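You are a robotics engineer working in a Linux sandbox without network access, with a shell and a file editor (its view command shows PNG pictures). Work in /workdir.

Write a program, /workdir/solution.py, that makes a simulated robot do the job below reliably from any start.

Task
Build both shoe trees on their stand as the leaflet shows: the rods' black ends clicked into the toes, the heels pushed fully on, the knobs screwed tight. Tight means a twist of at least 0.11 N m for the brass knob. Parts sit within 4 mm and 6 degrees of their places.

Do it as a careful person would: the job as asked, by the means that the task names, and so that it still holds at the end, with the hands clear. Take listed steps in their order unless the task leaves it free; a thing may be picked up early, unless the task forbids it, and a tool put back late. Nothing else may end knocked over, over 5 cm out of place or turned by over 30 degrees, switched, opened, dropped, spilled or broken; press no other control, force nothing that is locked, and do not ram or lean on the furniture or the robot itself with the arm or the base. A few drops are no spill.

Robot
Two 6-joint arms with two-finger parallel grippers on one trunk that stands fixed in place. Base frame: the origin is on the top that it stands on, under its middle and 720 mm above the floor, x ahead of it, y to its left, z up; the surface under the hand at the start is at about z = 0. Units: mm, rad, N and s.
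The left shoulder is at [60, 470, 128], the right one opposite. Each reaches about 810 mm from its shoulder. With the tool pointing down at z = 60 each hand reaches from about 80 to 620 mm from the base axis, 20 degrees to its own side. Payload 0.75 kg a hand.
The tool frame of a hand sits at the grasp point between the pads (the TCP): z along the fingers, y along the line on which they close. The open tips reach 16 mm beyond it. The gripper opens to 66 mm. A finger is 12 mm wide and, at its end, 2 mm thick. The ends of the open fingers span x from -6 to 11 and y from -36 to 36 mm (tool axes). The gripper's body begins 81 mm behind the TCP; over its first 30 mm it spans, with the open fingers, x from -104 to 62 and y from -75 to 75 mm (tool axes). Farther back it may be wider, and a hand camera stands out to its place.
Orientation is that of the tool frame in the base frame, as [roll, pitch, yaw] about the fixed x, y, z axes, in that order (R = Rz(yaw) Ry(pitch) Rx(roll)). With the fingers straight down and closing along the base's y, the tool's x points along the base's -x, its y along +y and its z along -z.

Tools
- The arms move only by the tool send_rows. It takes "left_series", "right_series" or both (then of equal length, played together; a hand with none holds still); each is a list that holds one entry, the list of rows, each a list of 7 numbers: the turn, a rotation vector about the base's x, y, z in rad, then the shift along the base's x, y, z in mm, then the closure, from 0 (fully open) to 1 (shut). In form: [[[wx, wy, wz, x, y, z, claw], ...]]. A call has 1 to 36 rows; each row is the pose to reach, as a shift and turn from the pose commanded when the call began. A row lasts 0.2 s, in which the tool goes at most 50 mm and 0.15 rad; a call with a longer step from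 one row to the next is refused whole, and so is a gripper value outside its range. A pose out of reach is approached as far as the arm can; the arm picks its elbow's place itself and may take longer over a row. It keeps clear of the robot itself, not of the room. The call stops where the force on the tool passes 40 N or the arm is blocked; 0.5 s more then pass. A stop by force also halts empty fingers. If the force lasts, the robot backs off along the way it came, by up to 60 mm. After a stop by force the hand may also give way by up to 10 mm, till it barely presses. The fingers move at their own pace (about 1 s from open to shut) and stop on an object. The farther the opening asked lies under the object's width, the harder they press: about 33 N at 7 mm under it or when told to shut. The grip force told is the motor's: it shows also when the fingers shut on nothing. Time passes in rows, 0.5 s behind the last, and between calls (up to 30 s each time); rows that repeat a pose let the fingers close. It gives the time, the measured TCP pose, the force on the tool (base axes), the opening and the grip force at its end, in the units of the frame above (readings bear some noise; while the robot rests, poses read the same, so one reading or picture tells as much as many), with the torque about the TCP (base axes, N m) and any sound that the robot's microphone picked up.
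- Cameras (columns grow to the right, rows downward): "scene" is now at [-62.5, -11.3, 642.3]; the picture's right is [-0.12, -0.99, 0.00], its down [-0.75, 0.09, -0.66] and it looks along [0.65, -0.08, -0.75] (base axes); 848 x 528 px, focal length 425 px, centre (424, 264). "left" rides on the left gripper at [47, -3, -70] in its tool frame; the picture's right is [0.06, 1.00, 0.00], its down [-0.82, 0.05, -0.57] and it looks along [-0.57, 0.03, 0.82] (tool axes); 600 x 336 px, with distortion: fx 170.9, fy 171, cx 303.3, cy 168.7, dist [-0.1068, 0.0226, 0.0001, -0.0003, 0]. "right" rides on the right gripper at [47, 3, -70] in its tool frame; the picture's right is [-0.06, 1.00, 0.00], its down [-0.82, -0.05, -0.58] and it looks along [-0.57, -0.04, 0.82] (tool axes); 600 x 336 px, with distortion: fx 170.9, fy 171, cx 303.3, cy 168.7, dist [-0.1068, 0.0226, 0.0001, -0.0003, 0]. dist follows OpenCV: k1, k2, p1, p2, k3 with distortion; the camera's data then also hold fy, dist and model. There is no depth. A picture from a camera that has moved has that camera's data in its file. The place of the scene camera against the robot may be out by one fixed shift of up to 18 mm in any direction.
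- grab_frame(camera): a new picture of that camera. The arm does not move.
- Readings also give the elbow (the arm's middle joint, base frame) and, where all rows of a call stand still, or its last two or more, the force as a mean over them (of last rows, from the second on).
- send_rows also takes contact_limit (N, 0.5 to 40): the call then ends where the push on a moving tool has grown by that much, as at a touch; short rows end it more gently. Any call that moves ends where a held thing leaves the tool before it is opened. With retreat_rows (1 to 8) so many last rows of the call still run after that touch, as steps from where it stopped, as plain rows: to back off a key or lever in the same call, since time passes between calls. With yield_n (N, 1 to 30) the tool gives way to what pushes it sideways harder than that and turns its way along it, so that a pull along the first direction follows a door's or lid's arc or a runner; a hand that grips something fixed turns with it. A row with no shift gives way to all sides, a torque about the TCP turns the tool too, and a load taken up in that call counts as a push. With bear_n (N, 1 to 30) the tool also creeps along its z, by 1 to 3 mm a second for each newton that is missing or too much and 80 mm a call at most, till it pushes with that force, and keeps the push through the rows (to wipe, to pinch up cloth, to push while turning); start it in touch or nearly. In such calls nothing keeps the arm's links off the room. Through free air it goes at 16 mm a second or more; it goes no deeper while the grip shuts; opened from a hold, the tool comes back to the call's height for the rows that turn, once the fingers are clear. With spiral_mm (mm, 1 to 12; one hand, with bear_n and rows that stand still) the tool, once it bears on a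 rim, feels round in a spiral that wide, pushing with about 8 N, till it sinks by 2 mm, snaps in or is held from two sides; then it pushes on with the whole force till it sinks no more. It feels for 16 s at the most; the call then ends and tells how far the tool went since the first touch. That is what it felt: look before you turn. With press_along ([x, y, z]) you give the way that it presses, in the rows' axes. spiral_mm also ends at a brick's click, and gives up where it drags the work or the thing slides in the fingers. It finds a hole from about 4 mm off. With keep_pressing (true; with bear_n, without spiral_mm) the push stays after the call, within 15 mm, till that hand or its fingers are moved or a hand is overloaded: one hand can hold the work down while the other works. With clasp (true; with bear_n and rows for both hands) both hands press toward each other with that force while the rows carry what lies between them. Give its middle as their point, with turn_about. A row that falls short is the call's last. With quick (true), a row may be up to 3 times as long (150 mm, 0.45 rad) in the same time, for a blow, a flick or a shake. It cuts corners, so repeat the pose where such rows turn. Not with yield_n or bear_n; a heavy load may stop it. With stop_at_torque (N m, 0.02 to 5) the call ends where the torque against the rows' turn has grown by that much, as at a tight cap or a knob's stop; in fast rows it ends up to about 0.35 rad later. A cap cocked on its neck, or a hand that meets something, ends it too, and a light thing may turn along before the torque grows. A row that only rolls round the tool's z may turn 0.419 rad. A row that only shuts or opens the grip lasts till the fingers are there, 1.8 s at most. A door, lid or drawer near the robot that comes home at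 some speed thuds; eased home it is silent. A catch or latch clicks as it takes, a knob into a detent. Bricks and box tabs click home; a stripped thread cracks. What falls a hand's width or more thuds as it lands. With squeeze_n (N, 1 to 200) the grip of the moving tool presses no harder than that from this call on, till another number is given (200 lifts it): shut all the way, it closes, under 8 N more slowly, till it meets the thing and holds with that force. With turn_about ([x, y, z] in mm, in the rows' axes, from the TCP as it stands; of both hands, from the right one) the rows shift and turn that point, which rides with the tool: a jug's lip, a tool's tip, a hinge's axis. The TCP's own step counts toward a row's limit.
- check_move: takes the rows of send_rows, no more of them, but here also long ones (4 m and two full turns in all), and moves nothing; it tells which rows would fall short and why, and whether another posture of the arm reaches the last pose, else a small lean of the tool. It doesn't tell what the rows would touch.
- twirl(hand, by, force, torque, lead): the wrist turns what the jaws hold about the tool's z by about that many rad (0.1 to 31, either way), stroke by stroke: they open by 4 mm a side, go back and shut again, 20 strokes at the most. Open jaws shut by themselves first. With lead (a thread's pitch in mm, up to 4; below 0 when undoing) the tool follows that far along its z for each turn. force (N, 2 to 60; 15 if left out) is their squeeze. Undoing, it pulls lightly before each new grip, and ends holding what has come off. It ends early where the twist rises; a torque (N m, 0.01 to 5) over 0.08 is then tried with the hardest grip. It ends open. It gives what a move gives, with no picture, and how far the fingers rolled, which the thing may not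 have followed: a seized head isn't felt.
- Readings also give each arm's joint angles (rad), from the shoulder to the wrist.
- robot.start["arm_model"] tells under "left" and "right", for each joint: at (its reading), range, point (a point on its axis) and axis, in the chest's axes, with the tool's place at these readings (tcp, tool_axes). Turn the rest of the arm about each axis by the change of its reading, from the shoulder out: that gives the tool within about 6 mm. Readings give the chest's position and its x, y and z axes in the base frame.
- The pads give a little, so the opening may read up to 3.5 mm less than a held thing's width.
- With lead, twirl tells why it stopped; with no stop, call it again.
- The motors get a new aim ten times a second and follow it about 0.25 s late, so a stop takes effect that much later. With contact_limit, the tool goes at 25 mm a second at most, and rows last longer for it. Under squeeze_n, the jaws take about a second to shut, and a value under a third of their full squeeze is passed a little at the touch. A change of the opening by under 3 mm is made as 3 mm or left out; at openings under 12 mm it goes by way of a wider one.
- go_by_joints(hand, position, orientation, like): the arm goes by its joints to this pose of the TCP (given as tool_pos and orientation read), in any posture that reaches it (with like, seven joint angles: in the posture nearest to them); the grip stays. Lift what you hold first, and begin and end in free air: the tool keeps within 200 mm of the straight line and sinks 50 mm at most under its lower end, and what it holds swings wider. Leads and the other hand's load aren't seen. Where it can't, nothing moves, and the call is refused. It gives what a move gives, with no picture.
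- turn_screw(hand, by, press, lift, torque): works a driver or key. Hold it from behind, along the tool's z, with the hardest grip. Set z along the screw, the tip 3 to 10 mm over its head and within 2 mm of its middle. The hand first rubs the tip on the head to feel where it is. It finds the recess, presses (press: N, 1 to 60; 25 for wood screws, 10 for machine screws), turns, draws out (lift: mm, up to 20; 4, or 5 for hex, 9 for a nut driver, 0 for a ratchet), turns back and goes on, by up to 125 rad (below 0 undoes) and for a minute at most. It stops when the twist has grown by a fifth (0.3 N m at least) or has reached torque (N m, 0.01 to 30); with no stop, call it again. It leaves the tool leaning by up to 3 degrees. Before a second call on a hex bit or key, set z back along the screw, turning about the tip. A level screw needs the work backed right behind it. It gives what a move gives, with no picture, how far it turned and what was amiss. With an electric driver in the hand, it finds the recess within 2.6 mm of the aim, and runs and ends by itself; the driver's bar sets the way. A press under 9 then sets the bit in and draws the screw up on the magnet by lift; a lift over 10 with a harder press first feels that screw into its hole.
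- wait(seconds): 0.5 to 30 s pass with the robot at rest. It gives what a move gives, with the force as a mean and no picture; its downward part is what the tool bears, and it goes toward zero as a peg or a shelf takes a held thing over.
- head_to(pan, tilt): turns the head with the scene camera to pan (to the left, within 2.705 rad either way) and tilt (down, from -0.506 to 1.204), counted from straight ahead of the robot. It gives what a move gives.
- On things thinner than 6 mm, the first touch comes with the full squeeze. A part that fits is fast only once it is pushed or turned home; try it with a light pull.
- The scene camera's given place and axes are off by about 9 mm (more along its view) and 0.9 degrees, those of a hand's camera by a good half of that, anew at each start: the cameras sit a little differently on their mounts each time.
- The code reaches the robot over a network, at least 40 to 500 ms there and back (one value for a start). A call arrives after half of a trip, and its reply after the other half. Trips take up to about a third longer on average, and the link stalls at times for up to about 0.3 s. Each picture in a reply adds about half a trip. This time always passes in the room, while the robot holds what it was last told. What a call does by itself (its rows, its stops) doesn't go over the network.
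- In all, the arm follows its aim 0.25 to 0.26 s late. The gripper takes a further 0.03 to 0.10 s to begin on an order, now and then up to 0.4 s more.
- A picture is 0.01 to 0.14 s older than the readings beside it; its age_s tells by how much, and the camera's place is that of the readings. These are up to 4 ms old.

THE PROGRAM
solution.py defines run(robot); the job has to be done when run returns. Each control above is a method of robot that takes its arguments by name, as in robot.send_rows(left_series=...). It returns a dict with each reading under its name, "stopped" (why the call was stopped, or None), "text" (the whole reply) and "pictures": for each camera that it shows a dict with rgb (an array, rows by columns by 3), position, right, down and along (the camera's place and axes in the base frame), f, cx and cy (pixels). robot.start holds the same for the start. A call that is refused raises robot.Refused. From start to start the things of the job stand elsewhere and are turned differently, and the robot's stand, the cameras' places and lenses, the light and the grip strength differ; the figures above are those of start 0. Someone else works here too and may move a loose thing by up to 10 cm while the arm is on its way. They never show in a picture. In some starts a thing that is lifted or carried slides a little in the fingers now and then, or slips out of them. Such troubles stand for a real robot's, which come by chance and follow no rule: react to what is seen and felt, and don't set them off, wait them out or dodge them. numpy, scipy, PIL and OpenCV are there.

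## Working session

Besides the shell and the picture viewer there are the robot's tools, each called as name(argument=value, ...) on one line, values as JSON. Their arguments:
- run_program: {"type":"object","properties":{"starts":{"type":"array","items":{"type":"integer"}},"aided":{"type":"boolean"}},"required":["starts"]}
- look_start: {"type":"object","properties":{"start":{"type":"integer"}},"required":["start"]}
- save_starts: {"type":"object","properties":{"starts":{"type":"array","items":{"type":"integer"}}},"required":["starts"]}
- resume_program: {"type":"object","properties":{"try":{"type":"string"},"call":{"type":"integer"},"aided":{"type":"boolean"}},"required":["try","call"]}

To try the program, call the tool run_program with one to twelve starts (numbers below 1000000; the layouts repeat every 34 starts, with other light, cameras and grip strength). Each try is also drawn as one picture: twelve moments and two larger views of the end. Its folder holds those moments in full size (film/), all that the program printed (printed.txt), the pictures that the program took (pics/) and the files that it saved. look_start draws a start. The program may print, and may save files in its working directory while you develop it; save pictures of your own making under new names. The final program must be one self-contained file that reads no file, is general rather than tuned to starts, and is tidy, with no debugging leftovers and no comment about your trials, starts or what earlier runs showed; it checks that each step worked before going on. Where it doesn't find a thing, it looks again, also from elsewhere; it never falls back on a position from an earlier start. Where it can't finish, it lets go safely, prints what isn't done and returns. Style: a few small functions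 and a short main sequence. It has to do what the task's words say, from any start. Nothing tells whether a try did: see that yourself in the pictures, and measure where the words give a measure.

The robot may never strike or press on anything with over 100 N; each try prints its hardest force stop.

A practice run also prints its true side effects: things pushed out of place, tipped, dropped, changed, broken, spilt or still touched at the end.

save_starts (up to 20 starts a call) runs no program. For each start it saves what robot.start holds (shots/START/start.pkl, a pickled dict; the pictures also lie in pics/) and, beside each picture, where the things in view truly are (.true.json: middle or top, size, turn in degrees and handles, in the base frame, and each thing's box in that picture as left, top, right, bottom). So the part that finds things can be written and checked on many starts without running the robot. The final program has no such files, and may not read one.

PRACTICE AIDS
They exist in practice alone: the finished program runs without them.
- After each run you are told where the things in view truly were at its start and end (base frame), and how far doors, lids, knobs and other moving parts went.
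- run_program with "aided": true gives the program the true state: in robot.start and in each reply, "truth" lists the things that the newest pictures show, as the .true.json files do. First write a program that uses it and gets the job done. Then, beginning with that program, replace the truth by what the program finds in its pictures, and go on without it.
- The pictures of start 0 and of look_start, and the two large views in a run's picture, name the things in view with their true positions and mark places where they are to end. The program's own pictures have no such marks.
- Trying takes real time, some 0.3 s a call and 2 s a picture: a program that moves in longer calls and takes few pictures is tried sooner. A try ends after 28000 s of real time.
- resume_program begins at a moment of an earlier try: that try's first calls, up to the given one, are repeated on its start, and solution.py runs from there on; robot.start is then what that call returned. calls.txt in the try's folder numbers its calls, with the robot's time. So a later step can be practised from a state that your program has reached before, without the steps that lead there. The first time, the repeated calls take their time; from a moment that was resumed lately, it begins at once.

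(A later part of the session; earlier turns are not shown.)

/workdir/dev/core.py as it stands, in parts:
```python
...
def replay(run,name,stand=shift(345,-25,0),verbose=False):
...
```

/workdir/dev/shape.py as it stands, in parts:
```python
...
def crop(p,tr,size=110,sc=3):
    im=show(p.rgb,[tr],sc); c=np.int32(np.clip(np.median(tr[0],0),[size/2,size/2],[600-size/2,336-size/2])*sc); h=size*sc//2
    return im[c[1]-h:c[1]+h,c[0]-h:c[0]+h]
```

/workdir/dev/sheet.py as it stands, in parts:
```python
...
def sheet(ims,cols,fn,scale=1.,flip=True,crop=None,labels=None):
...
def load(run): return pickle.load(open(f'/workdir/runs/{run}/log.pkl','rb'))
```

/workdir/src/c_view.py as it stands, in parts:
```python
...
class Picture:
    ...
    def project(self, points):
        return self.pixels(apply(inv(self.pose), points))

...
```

View /workdir/v/a.png

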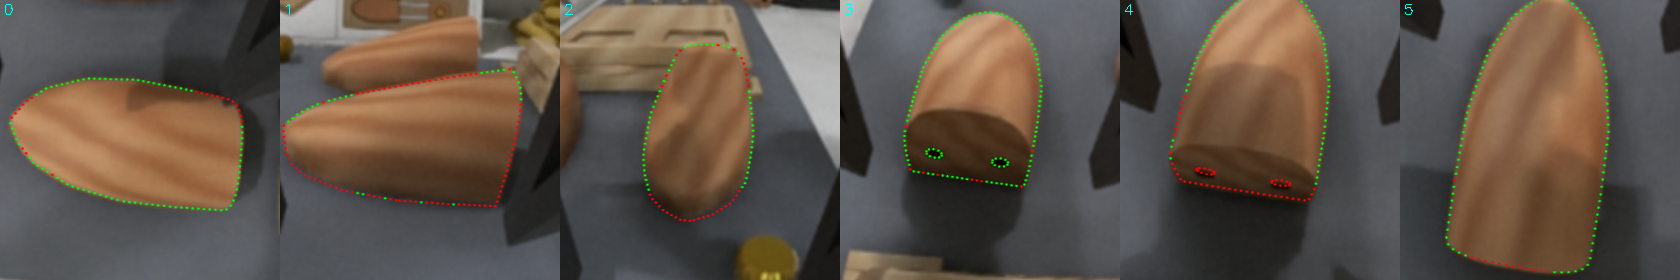

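```bash
cd /workdir && ls -la . src dev && wc -l src/* dev/* && cat src/a_geom.py src/b_models.py
```

```text
.:
total 48
drwxr-xr-x  9 agent agent 4096 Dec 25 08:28 .
drwxr-xr-x 22 root  root  4096 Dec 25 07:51 ..
drwxr-xr-x  2 agent agent 4096 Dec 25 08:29 dev
drwxr-xr-x  2 agent agent 4096 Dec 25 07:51 pics
drwxr-xr-x 12 agent agent 4096 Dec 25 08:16 runs
drwxr-xr-x 36 agent agent 4096 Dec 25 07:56 shots
-rw-r--r--  1 agent agent 5329 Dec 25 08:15 solution.py
drwxr-xr-x  2 agent agent 4096 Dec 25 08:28 src
drwxr-xr-x  3 agent agent 4096 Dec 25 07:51 start0
drwxr-xr-x  2 agent agent 4096 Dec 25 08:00 v

dev:
total 140
drwxr-xr-x 2 agent agent  4096 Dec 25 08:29 .
drwxr-xr-x 9 agent agent  4096 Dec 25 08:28 ..
-rw-r--r-- 1 agent agent  1158 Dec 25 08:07 an1.py
-rw-r--r-- 1 agent agent  1684 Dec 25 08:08 an2.py
-rw-r--r-- 1 agent agent  1781 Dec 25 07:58 base0.py
-rw-r--r-- 1 agent agent  4541 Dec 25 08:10 base1.py
-rw-r--r-- 1 agent agent  1896 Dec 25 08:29 core.py
-rw-r--r-- 1 agent agent  1086 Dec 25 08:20 g1.py
-rw-r--r-- 1 agent agent   709 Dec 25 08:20 g2.py
-rw-r--r-- 1 agent agent  3209 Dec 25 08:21 g3.py
-rw-r--r-- 1 agent agent  2243 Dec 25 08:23 g4.py
-rw-r--r-- 1 agent agent  1240 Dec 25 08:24 g5.py
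-rw-r--r-- 1 agent agent  2825 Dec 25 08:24 g6.py
-rw-r--r-- 1 agent agent   968 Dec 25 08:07 kin.py
-rw-r--r-- 1 agent agent 55651 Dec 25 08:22 poses.pkl
-rw-r--r-- 1 agent agent  1731 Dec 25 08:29 shape.py
-rw-r--r-- 1 agent agent   690 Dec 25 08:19 sheet.py
-rw-r--r-- 1 agent agent   333 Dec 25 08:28 t1.py
-rw-r--r-- 1 agent agent   904 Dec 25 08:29 t2.py
-rw-r--r-- 1 agent agent  4480 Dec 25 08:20 vis0.py

src:
total 28
drwxr-xr-x 2 agent agent 4096 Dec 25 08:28 .
drwxr-xr-x 9 agent agent 4096 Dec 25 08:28 ..
-rw-r--r-- 1 agent agent 2082 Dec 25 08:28 a_geom.py
-rw-r--r-- 1 agent agent 3792 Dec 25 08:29 b_models.py
-rw-r--r-- 1 agent agent 7097 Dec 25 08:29 c_view.py
-rw-r--r-- 1 agent agent 3287 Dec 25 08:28 d_chain.py
    75 src/a_geom.py
    82 src/b_models.py
   142 src/c_view.py
    80 src/d_chain.py
    20 dev/an1.py
    29 dev/an2.py
    32 dev/base0.py
    85 dev/base1.py
    31 dev/core.py
    23 dev/g1.py
    10 dev/g2.py
    53 dev/g3.py
    34 dev/g4.py
    22 dev/g5.py
    48 dev/g6.py
    22 dev/kin.py
   151 dev/poses.pkl
    31 dev/shape.py
    11 dev/sheet.py
     4 dev/t1.py
    16 dev/t2.py
    72 dev/vis0.py
  1073 total
"""Builds two shoe trees on their stand: toes, rods, heels, knobs.

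Poses are 4 x 4 matrices in the stand's frame (mm): the origin lies on the table
under the stand's middle, y points to the toes' tips and z up. Each arm is
calibrated to that frame by fitting the stand's edges in its camera's pictures.
"""
import cv2
import numpy as np
from numpy.linalg import inv, norm
from scipy.spatial.transform import Rotation

cv2.setNumThreads(1)


class Failed(Exception):
    """A step could not be done."""


# ---------------------------------------------------------------- poses

def pose(position=(0, 0, 0), rotation=np.eye(3)):
    T = np.eye(4)
    T[:3, :3], T[:3, 3] = rotation, position
    return T


def shift(x=0, y=0, z=0):
    return pose((x, y, z))


def twist(step):
    """The pose for a shift and a rotation vector."""
    return pose(step[:3], cv2.Rodrigues(np.array(step[3:6], float))[0])


def turn(x=0, y=0, z=0):
    """The pose for a rotation vector in degrees."""
    return twist(np.radians([0, 0, 0, x, y, z]))


def step_between(A, B):
    """The shift and the rotation vector from A to B, in the outer frame's axes."""
    return np.r_[B[:3, 3] - A[:3, 3], Rotation.from_matrix(B[:3, :3] @ A[:3, :3].T).as_rotvec()]


def stepped(T, step):
    return pose(T[:3, 3] + step[:3], twist(step)[:3, :3] @ T[:3, :3])


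def apply(T, points):
    return np.asarray(points, float) @ T[:3, :3].T + T[:3, 3]


def unit(vectors):
    return vectors / (norm(vectors, axis=-1, keepdims=True) + 1e-12)


def heading(T):
    """How far the pose's y axis is turned from the frame's y, in degrees."""
    return np.degrees(np.arctan2(-T[0, 1], T[1, 1]))


def lean(T):
    """The angle of the pose's z axis to the vertical, in degrees."""
    return np.degrees(np.arccos(np.clip(T[2, 2], -1, 1)))


def spread(*parts):
    """A covariance from (mm, degrees) pairs, each for three shifts and three turns."""
    sigmas = [np.broadcast_to(s, 3) * k for part in parts for s, k in zip(part, (1, np.pi / 180))]
    return np.diag(np.concatenate(sigmas) ** 2)


DOWN = turn(y=180)


# ---------------------------------------------------------------- shapes

BRIGHT, DARK, WOOD, CEDAR, BRASS = range(5)

# An edge's cue lies to the left of its direction, as seen from the camera.

BOARD_TOP, STAND_TOP = 9, 32.6
BOARD = np.array([(x, y, BOARD_TOP) for x, y in ((-145, -420), (145, -420), (145, 420), (-145, 420))])
TOE_SECTIONS = np.array([(0, 28.5, 52), (23, 31.2, 47), (48, 33, 40), (76, 30.3, 32),
                         (98, 22, 25), (109, 12.5, 20), (115, 3, 16)])   # from the back: half width, height
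RECESS = np.array([(31.2, 14.6), (32.9, 38), (34.4, 64), (31.5, 92.6), (23, 115), (15.7, 123.5)])


def line(a, b, cue, spacing=6):
    a, b = np.array(a, float), np.array(b, float)
    count = max(2, round(norm(b - a) / spacing))
    points = a + (b - a) * (np.arange(count)[:, None] + 0.5) / count
    return points, np.tile(unit(b - a), (count, 1)), np.full(count, cue)


def chain(corners, cue, spacing=6):
    return joined(*(line(a, b, cue, spacing) for a, b in zip(corners, corners[1:])))


def joined(*edges):
    return tuple(np.concatenate(parts) for parts in zip(*edges))


def outline(vertices, eye, cue, spacing=3):
    """The silhouette of a convex body."""
    along = unit(vertices.mean(0) - eye)
    right = unit(np.cross(along, np.eye(3)[np.abs(along).argmin()]))
    seen = (vertices - eye) @ np.array([right, np.cross(along, right), along]).T
    flat = np.float32(1000 * seen[:, :2] / np.maximum(seen[:, 2:], 1))
    hull = cv2.convexHull(flat, clockwise=True, returnPoints=False)[:, 0]
    hull = np.r_[hull, hull[0]]
    walked = np.r_[0, np.cumsum(norm(np.diff(flat[hull], axis=0), axis=1))] * seen[:, 2].mean() / 1000
    stops = np.arange(spacing / 2, walked[-1], spacing)
    k = np.searchsorted(walked, stops) - 1
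    a, b = vertices[hull[k]], vertices[hull[k + 1]]
    points = a + (b - a) * ((stops - walked[k]) / np.diff(walked)[k])[:, None]
    return points, unit(b - a), np.full(len(k), cue)


def ring(middle, radius, axis, count=16):
    """Points round a frame axis, anticlockwise as seen from its positive end."""
    angles = np.arange(count) * 2 * np.pi / count
    flat = np.c_[np.zeros(count), np.cos(angles), np.sin(angles)]
    return np.array(middle, float) + radius * np.roll(flat, axis, 1)


def bore(middle, radius, facing, eye):
    """The dark mouth of a bore in a face that looks along y (facing 1) or against it (-1)."""
    points = ring(middle, radius, 1, 10)[::facing]
    edge = points, unit(np.roll(points, -1, 0) - np.roll(points, 1, 0)), np.full(len(points), DARK)
    return edge if facing * unit(eye - middle)[1] > 0.25 else tuple(part[:0] for part in edge)


def stand_edges(eye, recesses=(-50, 50)):
    z = STAND_TOP
    edges = [line((100.3, -138, z), (100.3, 125, z), WOOD if eye[0] < 100 else BRIGHT),
             line((-100.3, 125, z), (-100.3, -138, z), WOOD if eye[0] > -100 else BRIGHT),
             line((-88, -150.3, z), (88, -150.3, z), WOOD if eye[1] > -150 else BRIGHT, 4)]
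    for a, b in zip(BOARD, np.roll(BOARD, -1, 0)):
        if np.cross(b - a, eye - a)[2] > 0:
            edges.append(line(a, b, DARK, 10))
    edges.append(line((-85, 132.5, 48), (85, 132.5, 48), BRIGHT) if eye[1] < 120 else
                 line((85, 147, 48), (-85, 147, 48), BRIGHT))
    for x in recesses:
        rim = [(x - w, y, z) for w, y in RECESS[::-1]] + [(x + w, y, z) for w, y in RECESS]
        edges.append(chain(rim, DARK))
    return joined(*edges)


def toe_body():
    """The toe's frame: the middle of its back face's lower edge, y to its tip."""
    angles = np.linspace(0, np.pi, 33)
    across = np.sign(np.cos(angles)) * np.abs(np.cos(angles)) ** 0.6
    up = np.abs(np.sin(angles)) ** 0.6
    return np.vstack([np.c_[w * across, np.full(33, y), h * up] for y, w, h in TOE_SECTIONS])
```

```bash
cd /workdir && cat src/c_view.py src/d_chain.py
```

```text
# ---------------------------------------------------------------- pictures

def ramp(values, low, high):
    return np.clip((values - low) / (high - low), 0, 1)


class Picture:
    """A picture with its lens, its camera's pose and maps of what each pixel may be."""

    def __init__(self, data):
        axes = np.array([data['right'], data['down'], data['along']]).T
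        self.pose = pose(data['position'], Rotation.from_matrix(axes).as_matrix())
        self.focal = np.array([data['f'], data.get('fy', data['f'])])
        self.middle = np.array([data['cx'], data['cy']])
        self.dist = np.array(data.get('dist', np.zeros(5)))[:2]
        rgb = cv2.GaussianBlur(data['rgb'].astype(np.float32), (0, 0), 0.6)
        self.rgb = rgb * self.white_balance(rgb)
        self.maps = self.materials(cv2.GaussianBlur(self.rgb, (0, 0), 0.7))
        self.free = np.ones(rgb.shape[:2], np.uint8)

    @staticmethod
    def white_balance(rgb):
        pixels = rgb[::4, ::4].reshape(-1, 3)
        pixels = pixels[(pixels.mean(1) > 55) & (pixels.max(1) < 250)]
        tints = pixels / pixels.mean(1, keepdims=True)
        tint = np.ones(3)
        for width in (0.3, 0.15, 0.08):
            near = norm(tints - tint, axis=1) < width
            if near.sum() > 50:
                tint = np.median(tints[near], axis=0)
        return (1 / tint).astype(np.float32)

    @staticmethod
    def materials(rgb):
        r, g, b = np.moveaxis(rgb, 2, 0)
        total = r + g + b + 15
        wood = ramp((r - b) / total, 0.035, 0.1)
        redness = (r - 1.8 * g + 0.8 * b) / total
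        cedar = wood * ramp(redness, 0.015, 0.05)
        brass = ramp((g - b) / total, 0.17, 0.25) * ramp(-redness, 0.01, 0.06)
        light = np.log(total) * 1.5
        return np.dstack([light, -light, wood, cedar, brass])

    def pixels(self, points):
        """Where points given in the camera's frame are seen."""
        flat = points[..., :2] / np.maximum(points[..., 2:], 1e-3)
        r2 = np.minimum((flat ** 2).sum(-1, keepdims=True), 9)
        return flat * (1 + self.dist[0] * r2 + self.dist[1] * r2 ** 2) * self.focal + self.middle

    def project(self, points):
        return self.pixels(apply(inv(self.pose), points))

    def rays(self, pixels):
        bent = (np.asarray(pixels, float) - self.middle) / self.focal
        flat = bent
        for _ in range(20):
            r2 = (flat ** 2).sum(-1, keepdims=True)
            flat = (flat + bent / (1 + self.dist[0] * r2 + self.dist[1] * r2 ** 2)) / 2
        return unit(np.concatenate([flat, np.ones_like(r2)], -1)) @ self.pose[:3, :3].T

    def on_level(self, pixels, z):
        rays, eye = self.rays(pixels), self.pose[:3, 3]
        return eye + rays * (z - eye[2]) / np.minimum(rays[..., 2:], -1e-3)

    @staticmethod
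    def sample(image, pixels):
        grid = np.clip(pixels, -5, 2000).reshape(len(pixels), -1, 2).astype(np.float32)
        return cv2.remap(image, grid, None, cv2.INTER_LINEAR).reshape(*pixels.shape[:-1], -1)

    def sees(self, pixels):
        u, v = np.moveaxis(np.rint(np.clip(pixels, 0, 2000)).astype(int), -1, 0)
        rows, columns = self.free.shape
        inside = (u > 2) & (u < columns - 3) & (v > 2) & (v < rows - 3)
        return inside & (self.free[v * inside, u * inside] > 0)

    def hide(self, outline, margin=3):
        """Leaves what lies within an outline of pixels out of later fits."""
        outline = [np.int32(np.clip(outline, -3000, 3000))]
        cv2.fillPoly(self.free, outline, 0)
        cv2.polylines(self.free, outline, True, 0, 2 * margin + 1)

    def find_edges(self, pixels, normals, cues, reach):
        """Looks along each normal for the edge that has its cue on the inner side."""
        steps = np.arange(-np.ceil(reach.max()) - 3, np.ceil(reach.max()) + 3.1, 0.5)
        line = pixels[:, None] + steps[:, None] * normals[:, None]
        beside = (normals[:, ::-1] * [1.2, -1.2])[:, None]
        colour = sum(self.sample(self.rgb, line + k * beside) for k in (-1, 0, 1)) / 3
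        cue = np.zeros(line.shape[:2])
        for kind in np.unique(cues):
            layer = np.ascontiguousarray(self.maps[..., kind])
            cue[cues == kind] = self.sample(layer, line[cues == kind])[..., 0]
        slope = norm(colour[:, 5:-3] - colour[:, 3:-5], axis=2)
        contrast = np.clip(cue[:, :-8] - cue[:, 8:], 0, 1)
        offsets = steps[4:-4]
        peak = (slope >= np.roll(slope, 1, 1)) & (slope >= np.roll(slope, -1, 1))
        peak &= (np.abs(offsets) <= reach[:, None]) & (contrast > 0.1) & (slope > 3)
        score = peak * contrast * np.sqrt(slope) * np.exp(-(offsets / reach[:, None]) ** 2)
        best, rows = np.clip(score.argmax(1), 1, len(offsets) - 2), np.arange(len(pixels))
        a, b, c = (slope[rows, best + k] for k in (-1, 0, 1))
        offset = offsets[best] + 0.5 * np.clip((a - c) / (2 * (a - 2 * b + c) - 1e-9), -1, 1)
        found = pixels + offset[:, None] * normals
        return found, (score[rows, best] > 0) & self.sees(found)


class Fit:
    """Fits a model's edges to a picture.

    `place(x)` is the model's pose in the camera's frame; x has a Gaussian prior.
    `edges(eye)` gives points, directions and cues of the edges seen from `eye`.
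    `share` is the part of the visible edge points that were found where the fit puts them.
    """

    def __init__(self, picture, edges, place, mean, cov, start=None):
        self.x, self.cov = np.array(mean if start is None else start, float), cov
        self.share, self.count = 0.0, 0
        prior, delta = inv(cov), np.sqrt(np.diag(cov)) * 1e-3
        for narrowing in (1, 0.6, 0.35, 0.2, 0.1, 0):
            T = place(self.x)
            points, directions, cues = edges(inv(T)[:3, 3])
            pixels = picture.pixels(apply(T, points))
            seen = picture.sees(pixels) & (apply(T, points)[:, 2] > 15)
            if seen.sum() < 6:
                return
            points, directions, cues, pixels = points[seen], directions[seen], cues[seen], pixels[seen]
            normals = unit(picture.pixels(apply(T, points + directions)) - pixels)[:, ::-1] * [-1, 1]
            moved = [picture.pixels(apply(place(self.x + d), points)) - pixels for d in np.diag(delta)]
            J = (np.array(moved) * normals).sum(2).T / delta
            reach = np.clip(3 * np.sqrt(((J @ cov) * J).sum(1)), 2.5, 30)
            reach = np.maximum(narrowing * reach, 2.5)
            found, valid = picture.find_edges(pixels, normals, cues, reach)
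            gaps, step = ((found - pixels) * normals).sum(1), np.zeros(len(mean))
            noise = 0.3 ** 2 * (1 + valid.sum() / 20)
            for width in (3, 1.5, 1, 1, 1):
                weights = valid / (1 + ((gaps - J @ step) / (width * reach / 5)) ** 2) / noise
                self.cov = inv(prior + (J.T * weights) @ J)
                step = self.cov @ (J.T @ (weights * gaps) - prior @ (self.x - mean))
            self.x = self.x + step
        good = valid & (np.abs(gaps - J @ step) < 1)
        self.share, self.count = good.mean(), int(good.sum())
        self.trace = pixels, found, good


# ---------------------------------------------------------------- arms

JOINTS = [0, 1, 3, 4, 5, 6]


class Chain:
    """An arm's kinematics as its motors read them, in the base frame."""

    def __init__(self, model, chest):
        self.zero = np.array(model['at'])[JOINTS]
        self.limits = np.array(model['range'])[JOINTS]
        self.points = np.array(model['point'])[JOINTS] + chest
        self.axes = unit(np.array(model['axis'])[JOINTS])
        axes = Rotation.from_matrix(np.array(model['tool_axes']).T).as_matrix()
        self.tool = pose(np.add(model['tcp'], chest), axes)
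        self.shoulder = self.points[1]

    def forward(self, joints, jacobian=False):
        T, points, axes = np.eye(4), [], []
        for point, axis, angle in zip(self.points, self.axes, joints - self.zero):
            points.append(T[:3, :3] @ point + T[:3, 3])
            axes.append(T[:3, :3] @ axis)
            R = cv2.Rodrigues(axis * angle)[0]
            T = T @ pose(point - R @ point, R)
        T = T @ self.tool
        return (T, np.c_[np.cross(axes, T[:3, 3] - points), axes].T) if jacobian else T

    def inverse(self, goal, joints):
        for _ in range(30):
            T, J = self.forward(joints, True)
            change = np.linalg.solve(J, step_between(T, goal))
            joints = joints + change / max(1, norm(change) / 0.3)
            if norm(change) < 1e-3:
                break
        return joints


class Calibration:
    """What the readings miss: joint offsets, the arm's foot in the stand's frame, the camera's mount."""

    def __init__(self, chain, mount, stand):
        self.chain, self.mount_as_told = chain, mount
        self.foot_as_told = inv(stand) @ shift(*chain.shoulder)
        self.x = np.zeros(24)
        self.cov = spread((0.008, 2.2), (18, 1.2), (4, 0.5), (0.3, 0.06))
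        self.slack = self.cov[18:, 18:].copy()

    def base(self, x):
        return self.foot_as_told @ twist(x[6:12]) @ shift(*-self.chain.shoulder)

    def mount(self, x):
        return twist(x[12:18] * [1, 1, 1, 0, 0, 0]) @ self.mount_as_told @ twist(x[12:18] * [0, 0, 0, 1, 1, 1])

    def tool(self, joints, x=None):
        x = self.x if x is None else x
        return self.base(x) @ self.chain.forward(joints + x[:6]) @ twist(x[18:])

    def camera(self, joints, x=None):
        return self.tool(joints, x) @ self.mount(self.x if x is None else x)

    def joints(self, goal, near):
        offsets = self.x[:6]
        return self.chain.inverse(inv(self.base(self.x)) @ goal, near + offsets) - offsets

    def forget_slack(self):
        """The last six numbers are the play of a single pose."""
        self.x[18:], self.cov[18:], self.cov[:, 18:] = 0, 0, 0
        self.cov[18:, 18:] = self.slack

    def update(self, picture, edges, place, needed):
        """Takes a fit over if it is good; while much is unknown, fits from several starts."""
        starts = [self.x]
        if self.cov[4, 4] > 0.03 ** 2:
            starts += [self.x + sign * 0.06 * np.eye(24)[k] for k in (3, 4, 5) for sign in (-1, 1)]
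        fit = max((Fit(picture, edges, place, self.x, self.cov, x) for x in starts), key=lambda f: f.count)
        if fit.share >= needed and fit.count >= 20:
            self.x, self.cov = fit.x, fit.cov
        return fit
```

```bash
cd /workdir && cat dev/core.py dev/shape.py dev/sheet.py dev/t2.py dev/base1.py
```

```text
import glob,sys,pickle
sys.path.insert(0,'/workdir/dev')
from sheet import *
_src={f.split('/')[-1]:open(f).read() for f in sorted(glob.glob('/workdir/src/*.py'))}
for k in sorted(_src): exec(compile(_src[k],k,'exec'))
np.set_printoptions(precision=2,suppress=True,linewidth=170)
def reading(r,n): return pose(r[n+'_tool_pos'],Rotation.from_euler('xyz',r[n+'_orientation']).as_matrix())
def show(rgb,traces,sc=2):
    im=cv2.resize(np.uint8(np.clip(rgb,0,255)),None,fx=sc,fy=sc,interpolation=cv2.INTER_CUBIC)
    for px,found,good in traces:
        for u,g in zip(px,good):
            if np.abs(u).max()<3000: cv2.circle(im,tuple(np.int32((u+.5)*sc*16-8)),10,(0,255,0) if g else (255,0,0),-1,cv2.LINE_AA,4)
    return im
def oldmask(p,gap):
    h=(gap-66)*.86
    p.hide([(0,168),(130,168),(238-h,136),(252-h,138),(210-h*1.8,275),(170-h*2,336),(0,336)],6); p.hide([(600,170),(470,175),(360+h,138),(348+h,142),(385+h*1.8,285),(420+h*2,336),(600,336)],6)
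def replay(run,name,stand=shift(345,-25,0),verbose=False):
    s,L=load(run); ch=Chain(s['arm_model'][name],np.array([0,0,128.]))
    mount=inv(reading(s,name))@Picture(s['pictures'][name]).pose; cal=Calibration(ch,mount,stand); out={}
    for rnd in (0,1):
      if rnd: cal.cov=cal.cov*9+Calibration(ch,mount,stand).cov*.002
      for i,l in enumerate(L):
        if l['cam']!=name: continue
        p=Picture(l['pic']); q=ch.inverse(p.pose@inv(mount),l['q']); p.gap=l['r'][name+'_finger_gap']; oldmask(p,p.gap)
        p.free[cv2.dilate(p.maps[...,CEDAR],np.ones((5,5)))>.7]=0
        cal.forget_slack(); before=cal.camera(q)
        f=cal.update(p,stand_edges,lambda x:inv(cal.camera(q,x)),.4); p.pose=cal.camera(q); p.fit=f; p.q=q; p.tool=cal.tool(q)
        p.free[:]=1; oldmask(p,p.gap)
        if verbose and not rnd: print(i,round(f.share,2),f.count,step_between(before,p.pose)*[1,1,1,57,57,57])
        out[i]=p
    return cal,out
from core import *
from scipy.optimize import least_squares
def shapefit(items,g,sig,rngs=(5,3,2.5)):
    """items: (picture, fn(g)->(vertices, cue) silhouettes or edges)"""
    g0=np.array(g,float); g=g0.copy()
    for rng in rngs:
      for rep in range(2):
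        A=[];b=[];tr=[]
        for p,fn in items:
            eye=p.pose[:3,3]; P,D,Cq=fn(g,eye)
            if len(P)==0 or apply(inv(p.pose),P)[:,2].min()<10: tr.append(None); continue
            px=p.project(P); n=unit(p.project(P+D*.3)-px)[:,::-1]*[-1,1]
            f,ok=p.find_edges(px,n,Cq,np.full(len(P),rng)); ok&=p.sees(px)
            J=[]
            for k in range(len(g)):
                if sig[k]==0: J.append(np.zeros(len(P))); continue
                d=np.zeros(len(g)); d[k]=sig[k]*.01; P2,D2,_=fn(g+d,eye); q=p.project(P2)
                j=np.linalg.norm(q[None]-px[:,None],axis=2).argmin(1) if len(q)!=len(px) else np.arange(len(px))
                v=((q[j]-px)*n).sum(1)/d[k]
                J.append(v if len(q)==len(px) else v*0)
            gap=((f-px)*n).sum(1); A.append(np.array(J).T[ok]); b.append(gap[ok]); tr.append((px,f,ok&(np.abs(gap)<.8)))
        A=np.vstack(A); b=np.concatenate(b); S=1/np.maximum(np.array(sig,float),1e-6); st=np.zeros(len(g))
        for _ in range(6):
            w=1/(1+((b-A@st)/(rng/5))**2); st=np.linalg.solve((A.T*w)@A+np.diag(S**2),A.T@(w*b)-S**2*(g-g0))
        g=g+st
    print('n',len(b),'med',np.median(np.abs(b-A@st)).round(2))
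    return g,tr
def put(T,e): return apply(T,e[0]),e[1]@T[:3,:3].T,e[2]
def crop(p,tr,size=110,sc=3):
    im=show(p.rgb,[tr],sc); c=np.int32(np.clip(np.median(tr[0],0),[size/2,size/2],[600-size/2,336-size/2])*sc); h=size*sc//2
    return im[c[1]-h:c[1]+h,c[0]-h:c[0]+h]
import cv2,numpy as np,pickle
def sheet(ims,cols,fn,scale=1.,flip=True,crop=None,labels=None):
    out=[]
    for i,im in enumerate(ims):
        if flip: im=im[::-1,::-1]
        if crop: im=im[crop[1]:crop[3],crop[0]:crop[2]]
        im=cv2.resize(np.ascontiguousarray(im),None,fx=scale,fy=scale,interpolation=cv2.INTER_CUBIC if scale>=1 else cv2.INTER_AREA)
        cv2.putText(im,str(i if labels is None else labels[i]),(3,14),0,.5,(0,255,255),1); out.append(im)
    while len(out)%cols: out.append(out[0]*0)
    cv2.imwrite(fn,np.vstack([np.hstack(out[k:k+cols]) for k in range(0,len(out),cols)])[...,::-1])
def load(run): return pickle.load(open(f'/workdir/runs/{run}/log.pkl','rb'))
from shape import *
PS=[]
for run in ('006_start1','006_start3'):
    cal,P=replay(run,'left'); PS+=[P[i] for i in (2,3,4,5,6,7,8,9,15,17,18,19,20,21,22,23)]
ang=np.linspace(0,np.pi,33); SK=[0,23,48,76,98,109,115]
def fn(k):
    def f(g,eye):
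        T=shift(g[18+3*k],g[19+3*k],9)@turn(z=g[20+3*k])@shift(0,-57.5,0); e=apply(inv(T),eye)
        X=np.vstack([np.c_[w*np.sign(np.cos(ang))*np.abs(np.cos(ang))**g[14],np.full(33,y),h*np.abs(np.sin(ang))**g[14]] for y,w,h in zip(SK,g[:7],g[7:14])])
        return put(T,joined(outline(X,e,CEDAR),*[bore((s*g[15],0,g[16]),g[17],-1,e) for s in (-1,1)]))
    return f
g=np.r_[TOE_SECTIONS[:,1],TOE_SECTIONS[:,2],.6,15,20,4,-57,257,-5,57,257,5]
items=[(p,fn(k)) for p in PS for k in (0,1)]
g,tr=shapefit(items,g,[3]*14+[.2,1,2,1]+[1]*6)
print(g[:7],g[7:14],g[14:18],g[18:])
sheet([crop(items[i][0],tr[i],140,2) for i in (2,4,10,22,24,28)],6,'/workdir/v/a.png')
import numpy as np, cv2, pickle, time
from scipy.spatial.transform import Rotation as Rot
np.set_printoptions(precision=1, suppress=True, linewidth=170)
DOWN = np.diag([-1., 1., -1.])
def rz(d): return Rot.from_euler('z', d, degrees=True).as_matrix()
def ry(d): return Rot.from_euler('y', d, degrees=True).as_matrix()
def rx(d): return Rot.from_euler('x', d, degrees=True).as_matrix()
def rexp(w): return Rot.from_rotvec(w).as_matrix()
def rlog(R): return Rot.from_matrix(R).as_rotvec()
J6=[0,1,3,4,5,6]
class Kin:
    def __init__(s,m,chest=np.array([0,0,128.])):
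        s.at=np.array(m['at'])[J6]; s.pt=np.array(m['point'])[J6]+chest; s.ax=np.array(m['axis'])[J6]
        s.ax/=np.linalg.norm(s.ax,axis=1)[:,None]
        s.tcp=np.array(m['tcp'])+chest; s.R=Rot.from_matrix(np.array(m['tool_axes']).T).as_matrix()
    def fk(s,q):
        R=np.eye(3); t=np.zeros(3); P=[];A=[]
        for k in range(6):
            P.append(R@s.pt[k]+t); A.append(R@s.ax[k])
            r=cv2.Rodrigues(s.ax[k]*(q[k]-s.at[k]))[0]
            t=t+R@(s.pt[k]-r@s.pt[k]); R=R@r
        p=R@s.tcp+t; A=np.array(A); P=np.array(P)
        return p,R@s.R,np.vstack([np.cross(A,p-P).T,A.T])
    def ik(s,p,R,q,n=4):
        q=np.array(q,float)
        for _ in range(n):
            p0,R0,J=s.fk(q)
            q+=np.linalg.solve(J,np.r_[p-p0,rlog(R@R0.T)])
        return q
LOG = []
OUT = open('log.txt', 'w')
def log(*a): print(*a, file=OUT, flush=True)
class Arm:
    def __init__(s, robot, name):
        s.robot, s.name = robot, name
        s.K = Kin(robot.start['arm_model'][name])
        s.read(robot.start); s.qc = s.K.ik(s.p, DOWN, s.q); s.claw = 0.; s.bias = np.zeros(6)
    def read(s, r):
        s.r = r
        s.p = np.array(r[s.name + '_tool_pos'], float)
        s.R = Rot.from_euler('xyz', r[s.name + '_orientation']).as_matrix()
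        s.F = np.array(r[s.name + '_force']); s.gap = r[s.name + '_finger_gap']
        s.q = s.K.ik(s.p, s.R, np.array(r[s.name + '_joint angles'])[J6], 2)
    def lag(s, q, sg):
        reach = np.linalg.norm((s.K.fk(q)[0] - s.K.pt[1])[:2])
        h = np.array([3, 2.5 + .034 * reach, 7, 3, 4.5, 2.5]) * 1e-3
        return s.bias + sg * h + np.array([0, 2.5e-3 - .036e-3 * reach, 0, 0, 0, 0])
    def send(s, qs, **kw):
        p0, R0, _ = s.K.fk(s.qc); rows = []
        for q in qs:
            p, R, _ = s.K.fk(q); rows.append([*rlog(R @ R0.T), *(p - p0), s.claw])
        r = s.robot.send_rows(**{s.name + '_series': [np.array(rows).tolist()]}, **kw)
        s.qc = qs[-1]; s.read(r); return r
    def go(s, p, R=None, claw=None, step=28., **kw):
        p = np.array(p, float); R = s.R if R is None else R
        if claw is not None: s.claw = claw
        d = p - s.p; w = rlog(R @ s.R.T)
        n = int(min(35, np.ceil(1.5 * max(np.linalg.norm(d) / step, np.linalg.norm(w) / .11)) + 2))
        qs = []; q = s.q; e = s.qc - s.q
        for k in range(1, n + 1):
            u = k / n; u = u * u * (3 - 2 * u)
            qn = s.K.ik(s.p + u * d, rexp(u * w) @ s.R, q, 3)
            sg = np.sign(qn - q); e = e + np.clip(s.lag(qn, sg) - e, -.02, .02); q = qn; qs.append(q + e)
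        r = s.send(qs, **kw)
        err = s.qc - s.q - s.lag(s.q, sg)
        s.bias += .5 * err
        log(s.name, 'go', p, 'err', s.p - p, np.degrees(rlog(s.R @ R.T)), 'lagerr', err * 1e3, 'sg', sg, 'F', s.F, 'gap', s.gap, r['stopped'], r['time'])
        return r
    def trim(s, p, R, n=4):
        for k in range(n):
            e = np.r_[p - s.p, rlog(R @ s.R.T)]
            if np.abs(e[:3]).max() < .4: break
            J = s.K.fk(s.q)[2]; W = np.array([1, 1, 1, 40, 40, 40.]); use = np.array([1, 0, 1, 1, 1, 1], bool)
            if np.abs(e[:3]).max() > 6: use[1] = True
            dq = np.zeros(6); dq[use] = np.linalg.lstsq((J * W[:, None])[:, use], e * W, rcond=None)[0]
            mv = np.abs(dq) * np.linalg.norm(J * W[:, None], axis=0) > .25
            sg = np.sign(dq); qc = np.where(mv, s.q + dq + s.lag(s.q, sg), s.qc); q0 = s.q
            r = s.send([(s.qc + qc) / 2, qc])
            err = (s.qc - s.q - s.lag(s.q, sg)) * mv; s.bias += err
            log('   trim', s.p - p, 'want', dq * mv * 1e3, 'got', (s.q - q0) * 1e3, r['time'])
def snap(robot, cam, tag, arm=None):
    r = robot.grab_frame(camera=cam); pic = r['pictures'][cam]
    LOG.append(dict(tag=tag, cam=cam, pic=pic, r={k: v for k, v in arm.r.items() if k != 'truth'} if arm else None, q=arm.q if arm else None, qc=arm.qc if arm else None)); 
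    return pic
def dump(robot): pickle.dump((robot.start, LOG), open('log.pkl', 'wb'))
```

```bash
cd /workdir && cat solution.py | sed -n 86,140p; ls start0/pics runs/006_start4; cat start0/pics/*true* 2>/dev/null | head -50; cat shots/0/pics/*scene.true.json | head -c 3000
```

```text
def run(robot):
    R = Arm(robot, 'right')
    R.go([345, -100, 200], rz(90) @ DOWN); R.go([345, -80, 90], rz(90) @ DOWN)
    q0 = R.q.copy(); c0 = R.qc.copy()
    def show(t): log(t, (R.qc - c0) * 1e3, (R.q - q0) * 1e3, R.F)
    for k in range(4): R.send([R.qc] * (1 + k)); show('zero')
    for j in (2, 4, 0, 3):
        for d in [3] * 7 + [-3] * 9 + [1] * 0:
            R.send([R.qc + np.eye(6)[j] * d * 1e-3]); show(f'j{j}')
    h = np.array([3, 19, 7, 3, 4.5, 2.5]) * 1e-3
    rng = np.random.default_rng(1)
    for k in range(12):
        c = c0 + rng.normal(0, .01, 6)
        R.send([c + h * a for a in ((2, -2, 1.6, -1.6, 1.3, -1.3, 1, -1, 0) if k < 6 else (2, 2, -1.7, -1.7, 1.4, 1.4, -1.2, -1.2, 1, 1, -.8, -.8, 0))]); log('dither', (R.q - c) * 1e3, R.p - R.K.fk(c)[0], R.F)
runs/006_start4:
calls.txt
film
film.png
log.pkl
log.txt
pics
printed.txt
solution.py

start0/pics:
000_left.json
000_left.png
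000_right.json
000_right.png
000_scene.json
000_scene.png
{"time_s": 0.0, "things": [{"name": "cedar toe piece", "centre": [288.0, 232.0, 35.0], "size": [66.0, 52.0, 115.0], "yaw": -5.0, "tilt": 90, "foot_top_z": [9.0, 61.0], "box": [207, 342, 288, 389]}, {"name": "cedar heel piece", "centre": [220.0, -473.0, 30.0], "size": [52.0, 52.0, 52.0], "yaw": -24.0, "tilt": 10, "foot_top_z": [-2.0, 62.0], "box": [673, 326, 726, 373]}, {"name": "cedar toe piece", "centre": [402.0, 232.0, 35.0], "size": [66.0, 52.0, 115.0], "yaw": 5.0, "tilt": 90, "foot_top_z": [9.0, 61.0], "box": [219, 280, 291, 327]}, {"name": "cedar heel piece", "centre": [309.0, -487.0, 26.0], "size": [52.0, 52.0, 52.0], "yaw": -30.0, "tilt": 0, "foot_top_z": [0.0, 52.0], "box": [654, 282, 698, 325]}, {"name": "steel rod", "centre": [271.0, -267.0, 23.0], "size": [10.0, 10.0, 116.0], "yaw": 0.0, "tilt": 90, "foot_top_z": [17.0, 29.0], "box": [525, 329, 596, 343]}, {"name": "steel rod", "centre": [321.0, -267.0, 23.0], "size": [10.0, 10.0, 116.0], "yaw": 0.0, "tilt": 90, "foot_top_z": [17.0, 29.0], "box": [516, 304, 584, 317]}, {"name": "brass knob", "centre": [389.0, 374.0, 20.0], "size": [23.0, 23.0, 22.0], "yaw": -64.0, "tilt": 0, "foot_top_z": [9.0, 32.0], "box": [158, 315, 175, 330]}, {"name": "steel rod", "centre": [371.0, -267.0, 23.0], "size": [10.0, 10.0, 116.0], "yaw": 0.0, "tilt": 90, "foot_top_z": [17.0, 29.0], "box": [509, 282, 573, 294]}, {"name": "steel rod", "centre": [421.0, -267.0, 23.0], "size": [10.0, 10.0, 116.0], "yaw": 0.0, "tilt": 90, "foot_top_z": [17.0, 29.0], "box": [501, 261, 563, 272]}, {"name": "brass knob", "centre": [482.0, 326.0, 20.0], "size": [23.0, 23.0, 22.0], "yaw": -60.0, "tilt": 0, "foot_top_z": [9.0, 32.0], "box": [199, 269, 215, 284]}, {"name": "shoe tree stand", "centre":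 [345.0, -25.0, 29.0], "size": [300.0, 200.0, 39.0], "yaw": -90.0, "tilt": 0, "foot_top_z": [9.0, 48.0], "box": [314, 260, 508, 385]}, {"name": "grey work board", "centre": [345.0, -25.0, 12.0], "size": [840.0, 290.0, 24.0], "yaw": -90.0, "tilt": 0, "foot_top_z": [0.0, 24.0], "box": [122, 236, 682, 444]}, {"name": "leaflet", "centre": [619.0, 360.0, 133.0], "size": [420.0, 193.0, 265.0], "yaw": -90.0, "tilt": 0, "foot_top_z": [0.0, 265.0], "box": [31, 91, 312, 281]}, {"name": "yellow football shirt", "centre": [627.0, -15.0, 35.0], "corners": [[729.0, -79.0, 8.0], [665.0, 70.0, 10.0], [518.0, 53.0, 4.0], [599.0, -115.0, 6.0]], "top_z": 127.0, "own_corners": [[546.0, -11.0, 2.0], [622.0, 8.0, 1.0], [643.0, -113.0, 1.0], [566.0, 58.0, 3.0]], "lies_open": 0.17, "neck": [719.0, -68.0, 2.0], "box": [344, 153, 436, 253]}]}
```

View /workdir/start0/pics/000_scene.png

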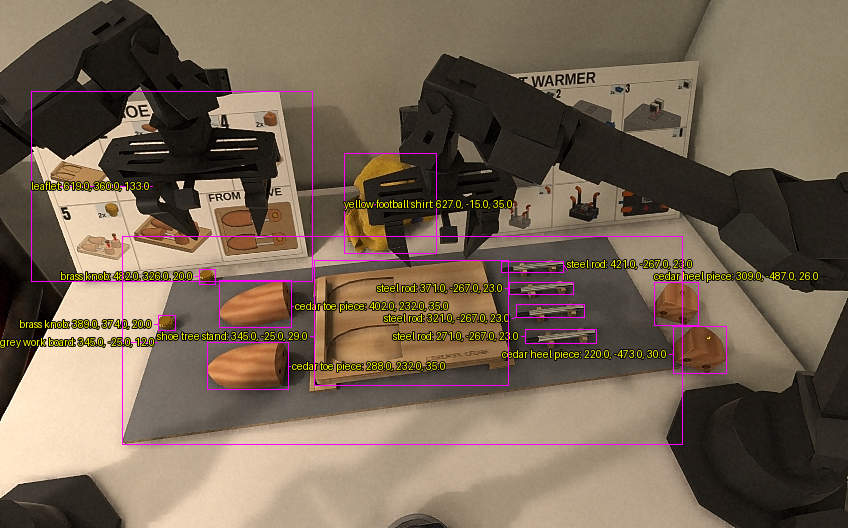

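```bash
cd /workdir/dev && cat > t3.py <<'E'
from shape import *
cal,P=replay('006_start4','right',verbose=True)
s,L=load('006_start4')
for i,l in enumerate(L): print(i,l['tag'],l['cam'])
ims=[]
for i in range(1,17):
    if i in P:
        p=P[i]; c=p.project(np.array([[361-345,-419+25,30.]]))[0]
        ims.append(crop(p,(np.array([c]),None,[True]),150,2))
sheet(ims,6,'/workdir/v/a.png',flip=True)
E
python t3.py
```

```text
1 0.23 42 [0. 0. 0. 0. 0. 0.]
2 0.93 57 [-18.42  13.44  16.21   4.     0.78  -5.37]
3 0.75 58 [ 5.18 -3.34 -2.71  0.76 -0.07  0.04]
4 0.65 49 [ 1.91 -0.46 -0.02 -0.   -0.11  0.03]
5 0.64 21 [ 2.92 -2.9  -3.35 -0.27  1.47  0.6 ]
6 0.88 85 [  1.13 -11.24  -2.12   0.68  -0.02  -0.14]
7 0.83 69 [-0.58 -3.18 -0.85  0.15  0.3   0.04]
8 0.6 172 [-3.63  1.96 -0.02  0.33  0.7   0.24]
9 0.65 210 [-0.55  1.18  0.1  -0.02  0.26  0.18]
10 0.53 196 [-1.44  1.57 -0.85 -0.06  0.02  0.22]
11 0.62 196 [-0.24  0.43  0.23  0.04  0.05  0.08]
12 0.42 26 [ 0.22 -0.19  0.5  -0.01 -0.11  0.03]
13 0.16 5 [0. 0. 0. 0. 0. 0.]
14 0.0 0 [0. 0. 0. 0. 0. 0.]
15 0.03 1 [0. 0. 0. 0. 0. 0.]
16 0.03 1 [0. 0. 0. 0. 0. 0.]
0 scene scene
1 heel right
2 heel right
3 heel right
4 heel right
5 heel right
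6 heel right
7 heel right
8 heel right
9 heel right
10 heel right
11 heel right
12 heel right
13 heel right
14 heel right
15 heel right
16 heel right
17 knob left
18 knob left
19 knob left
20 knob left
21 knob left
22 finger left
23 finger left
24 finger left
25 finger left
26 finger left
```

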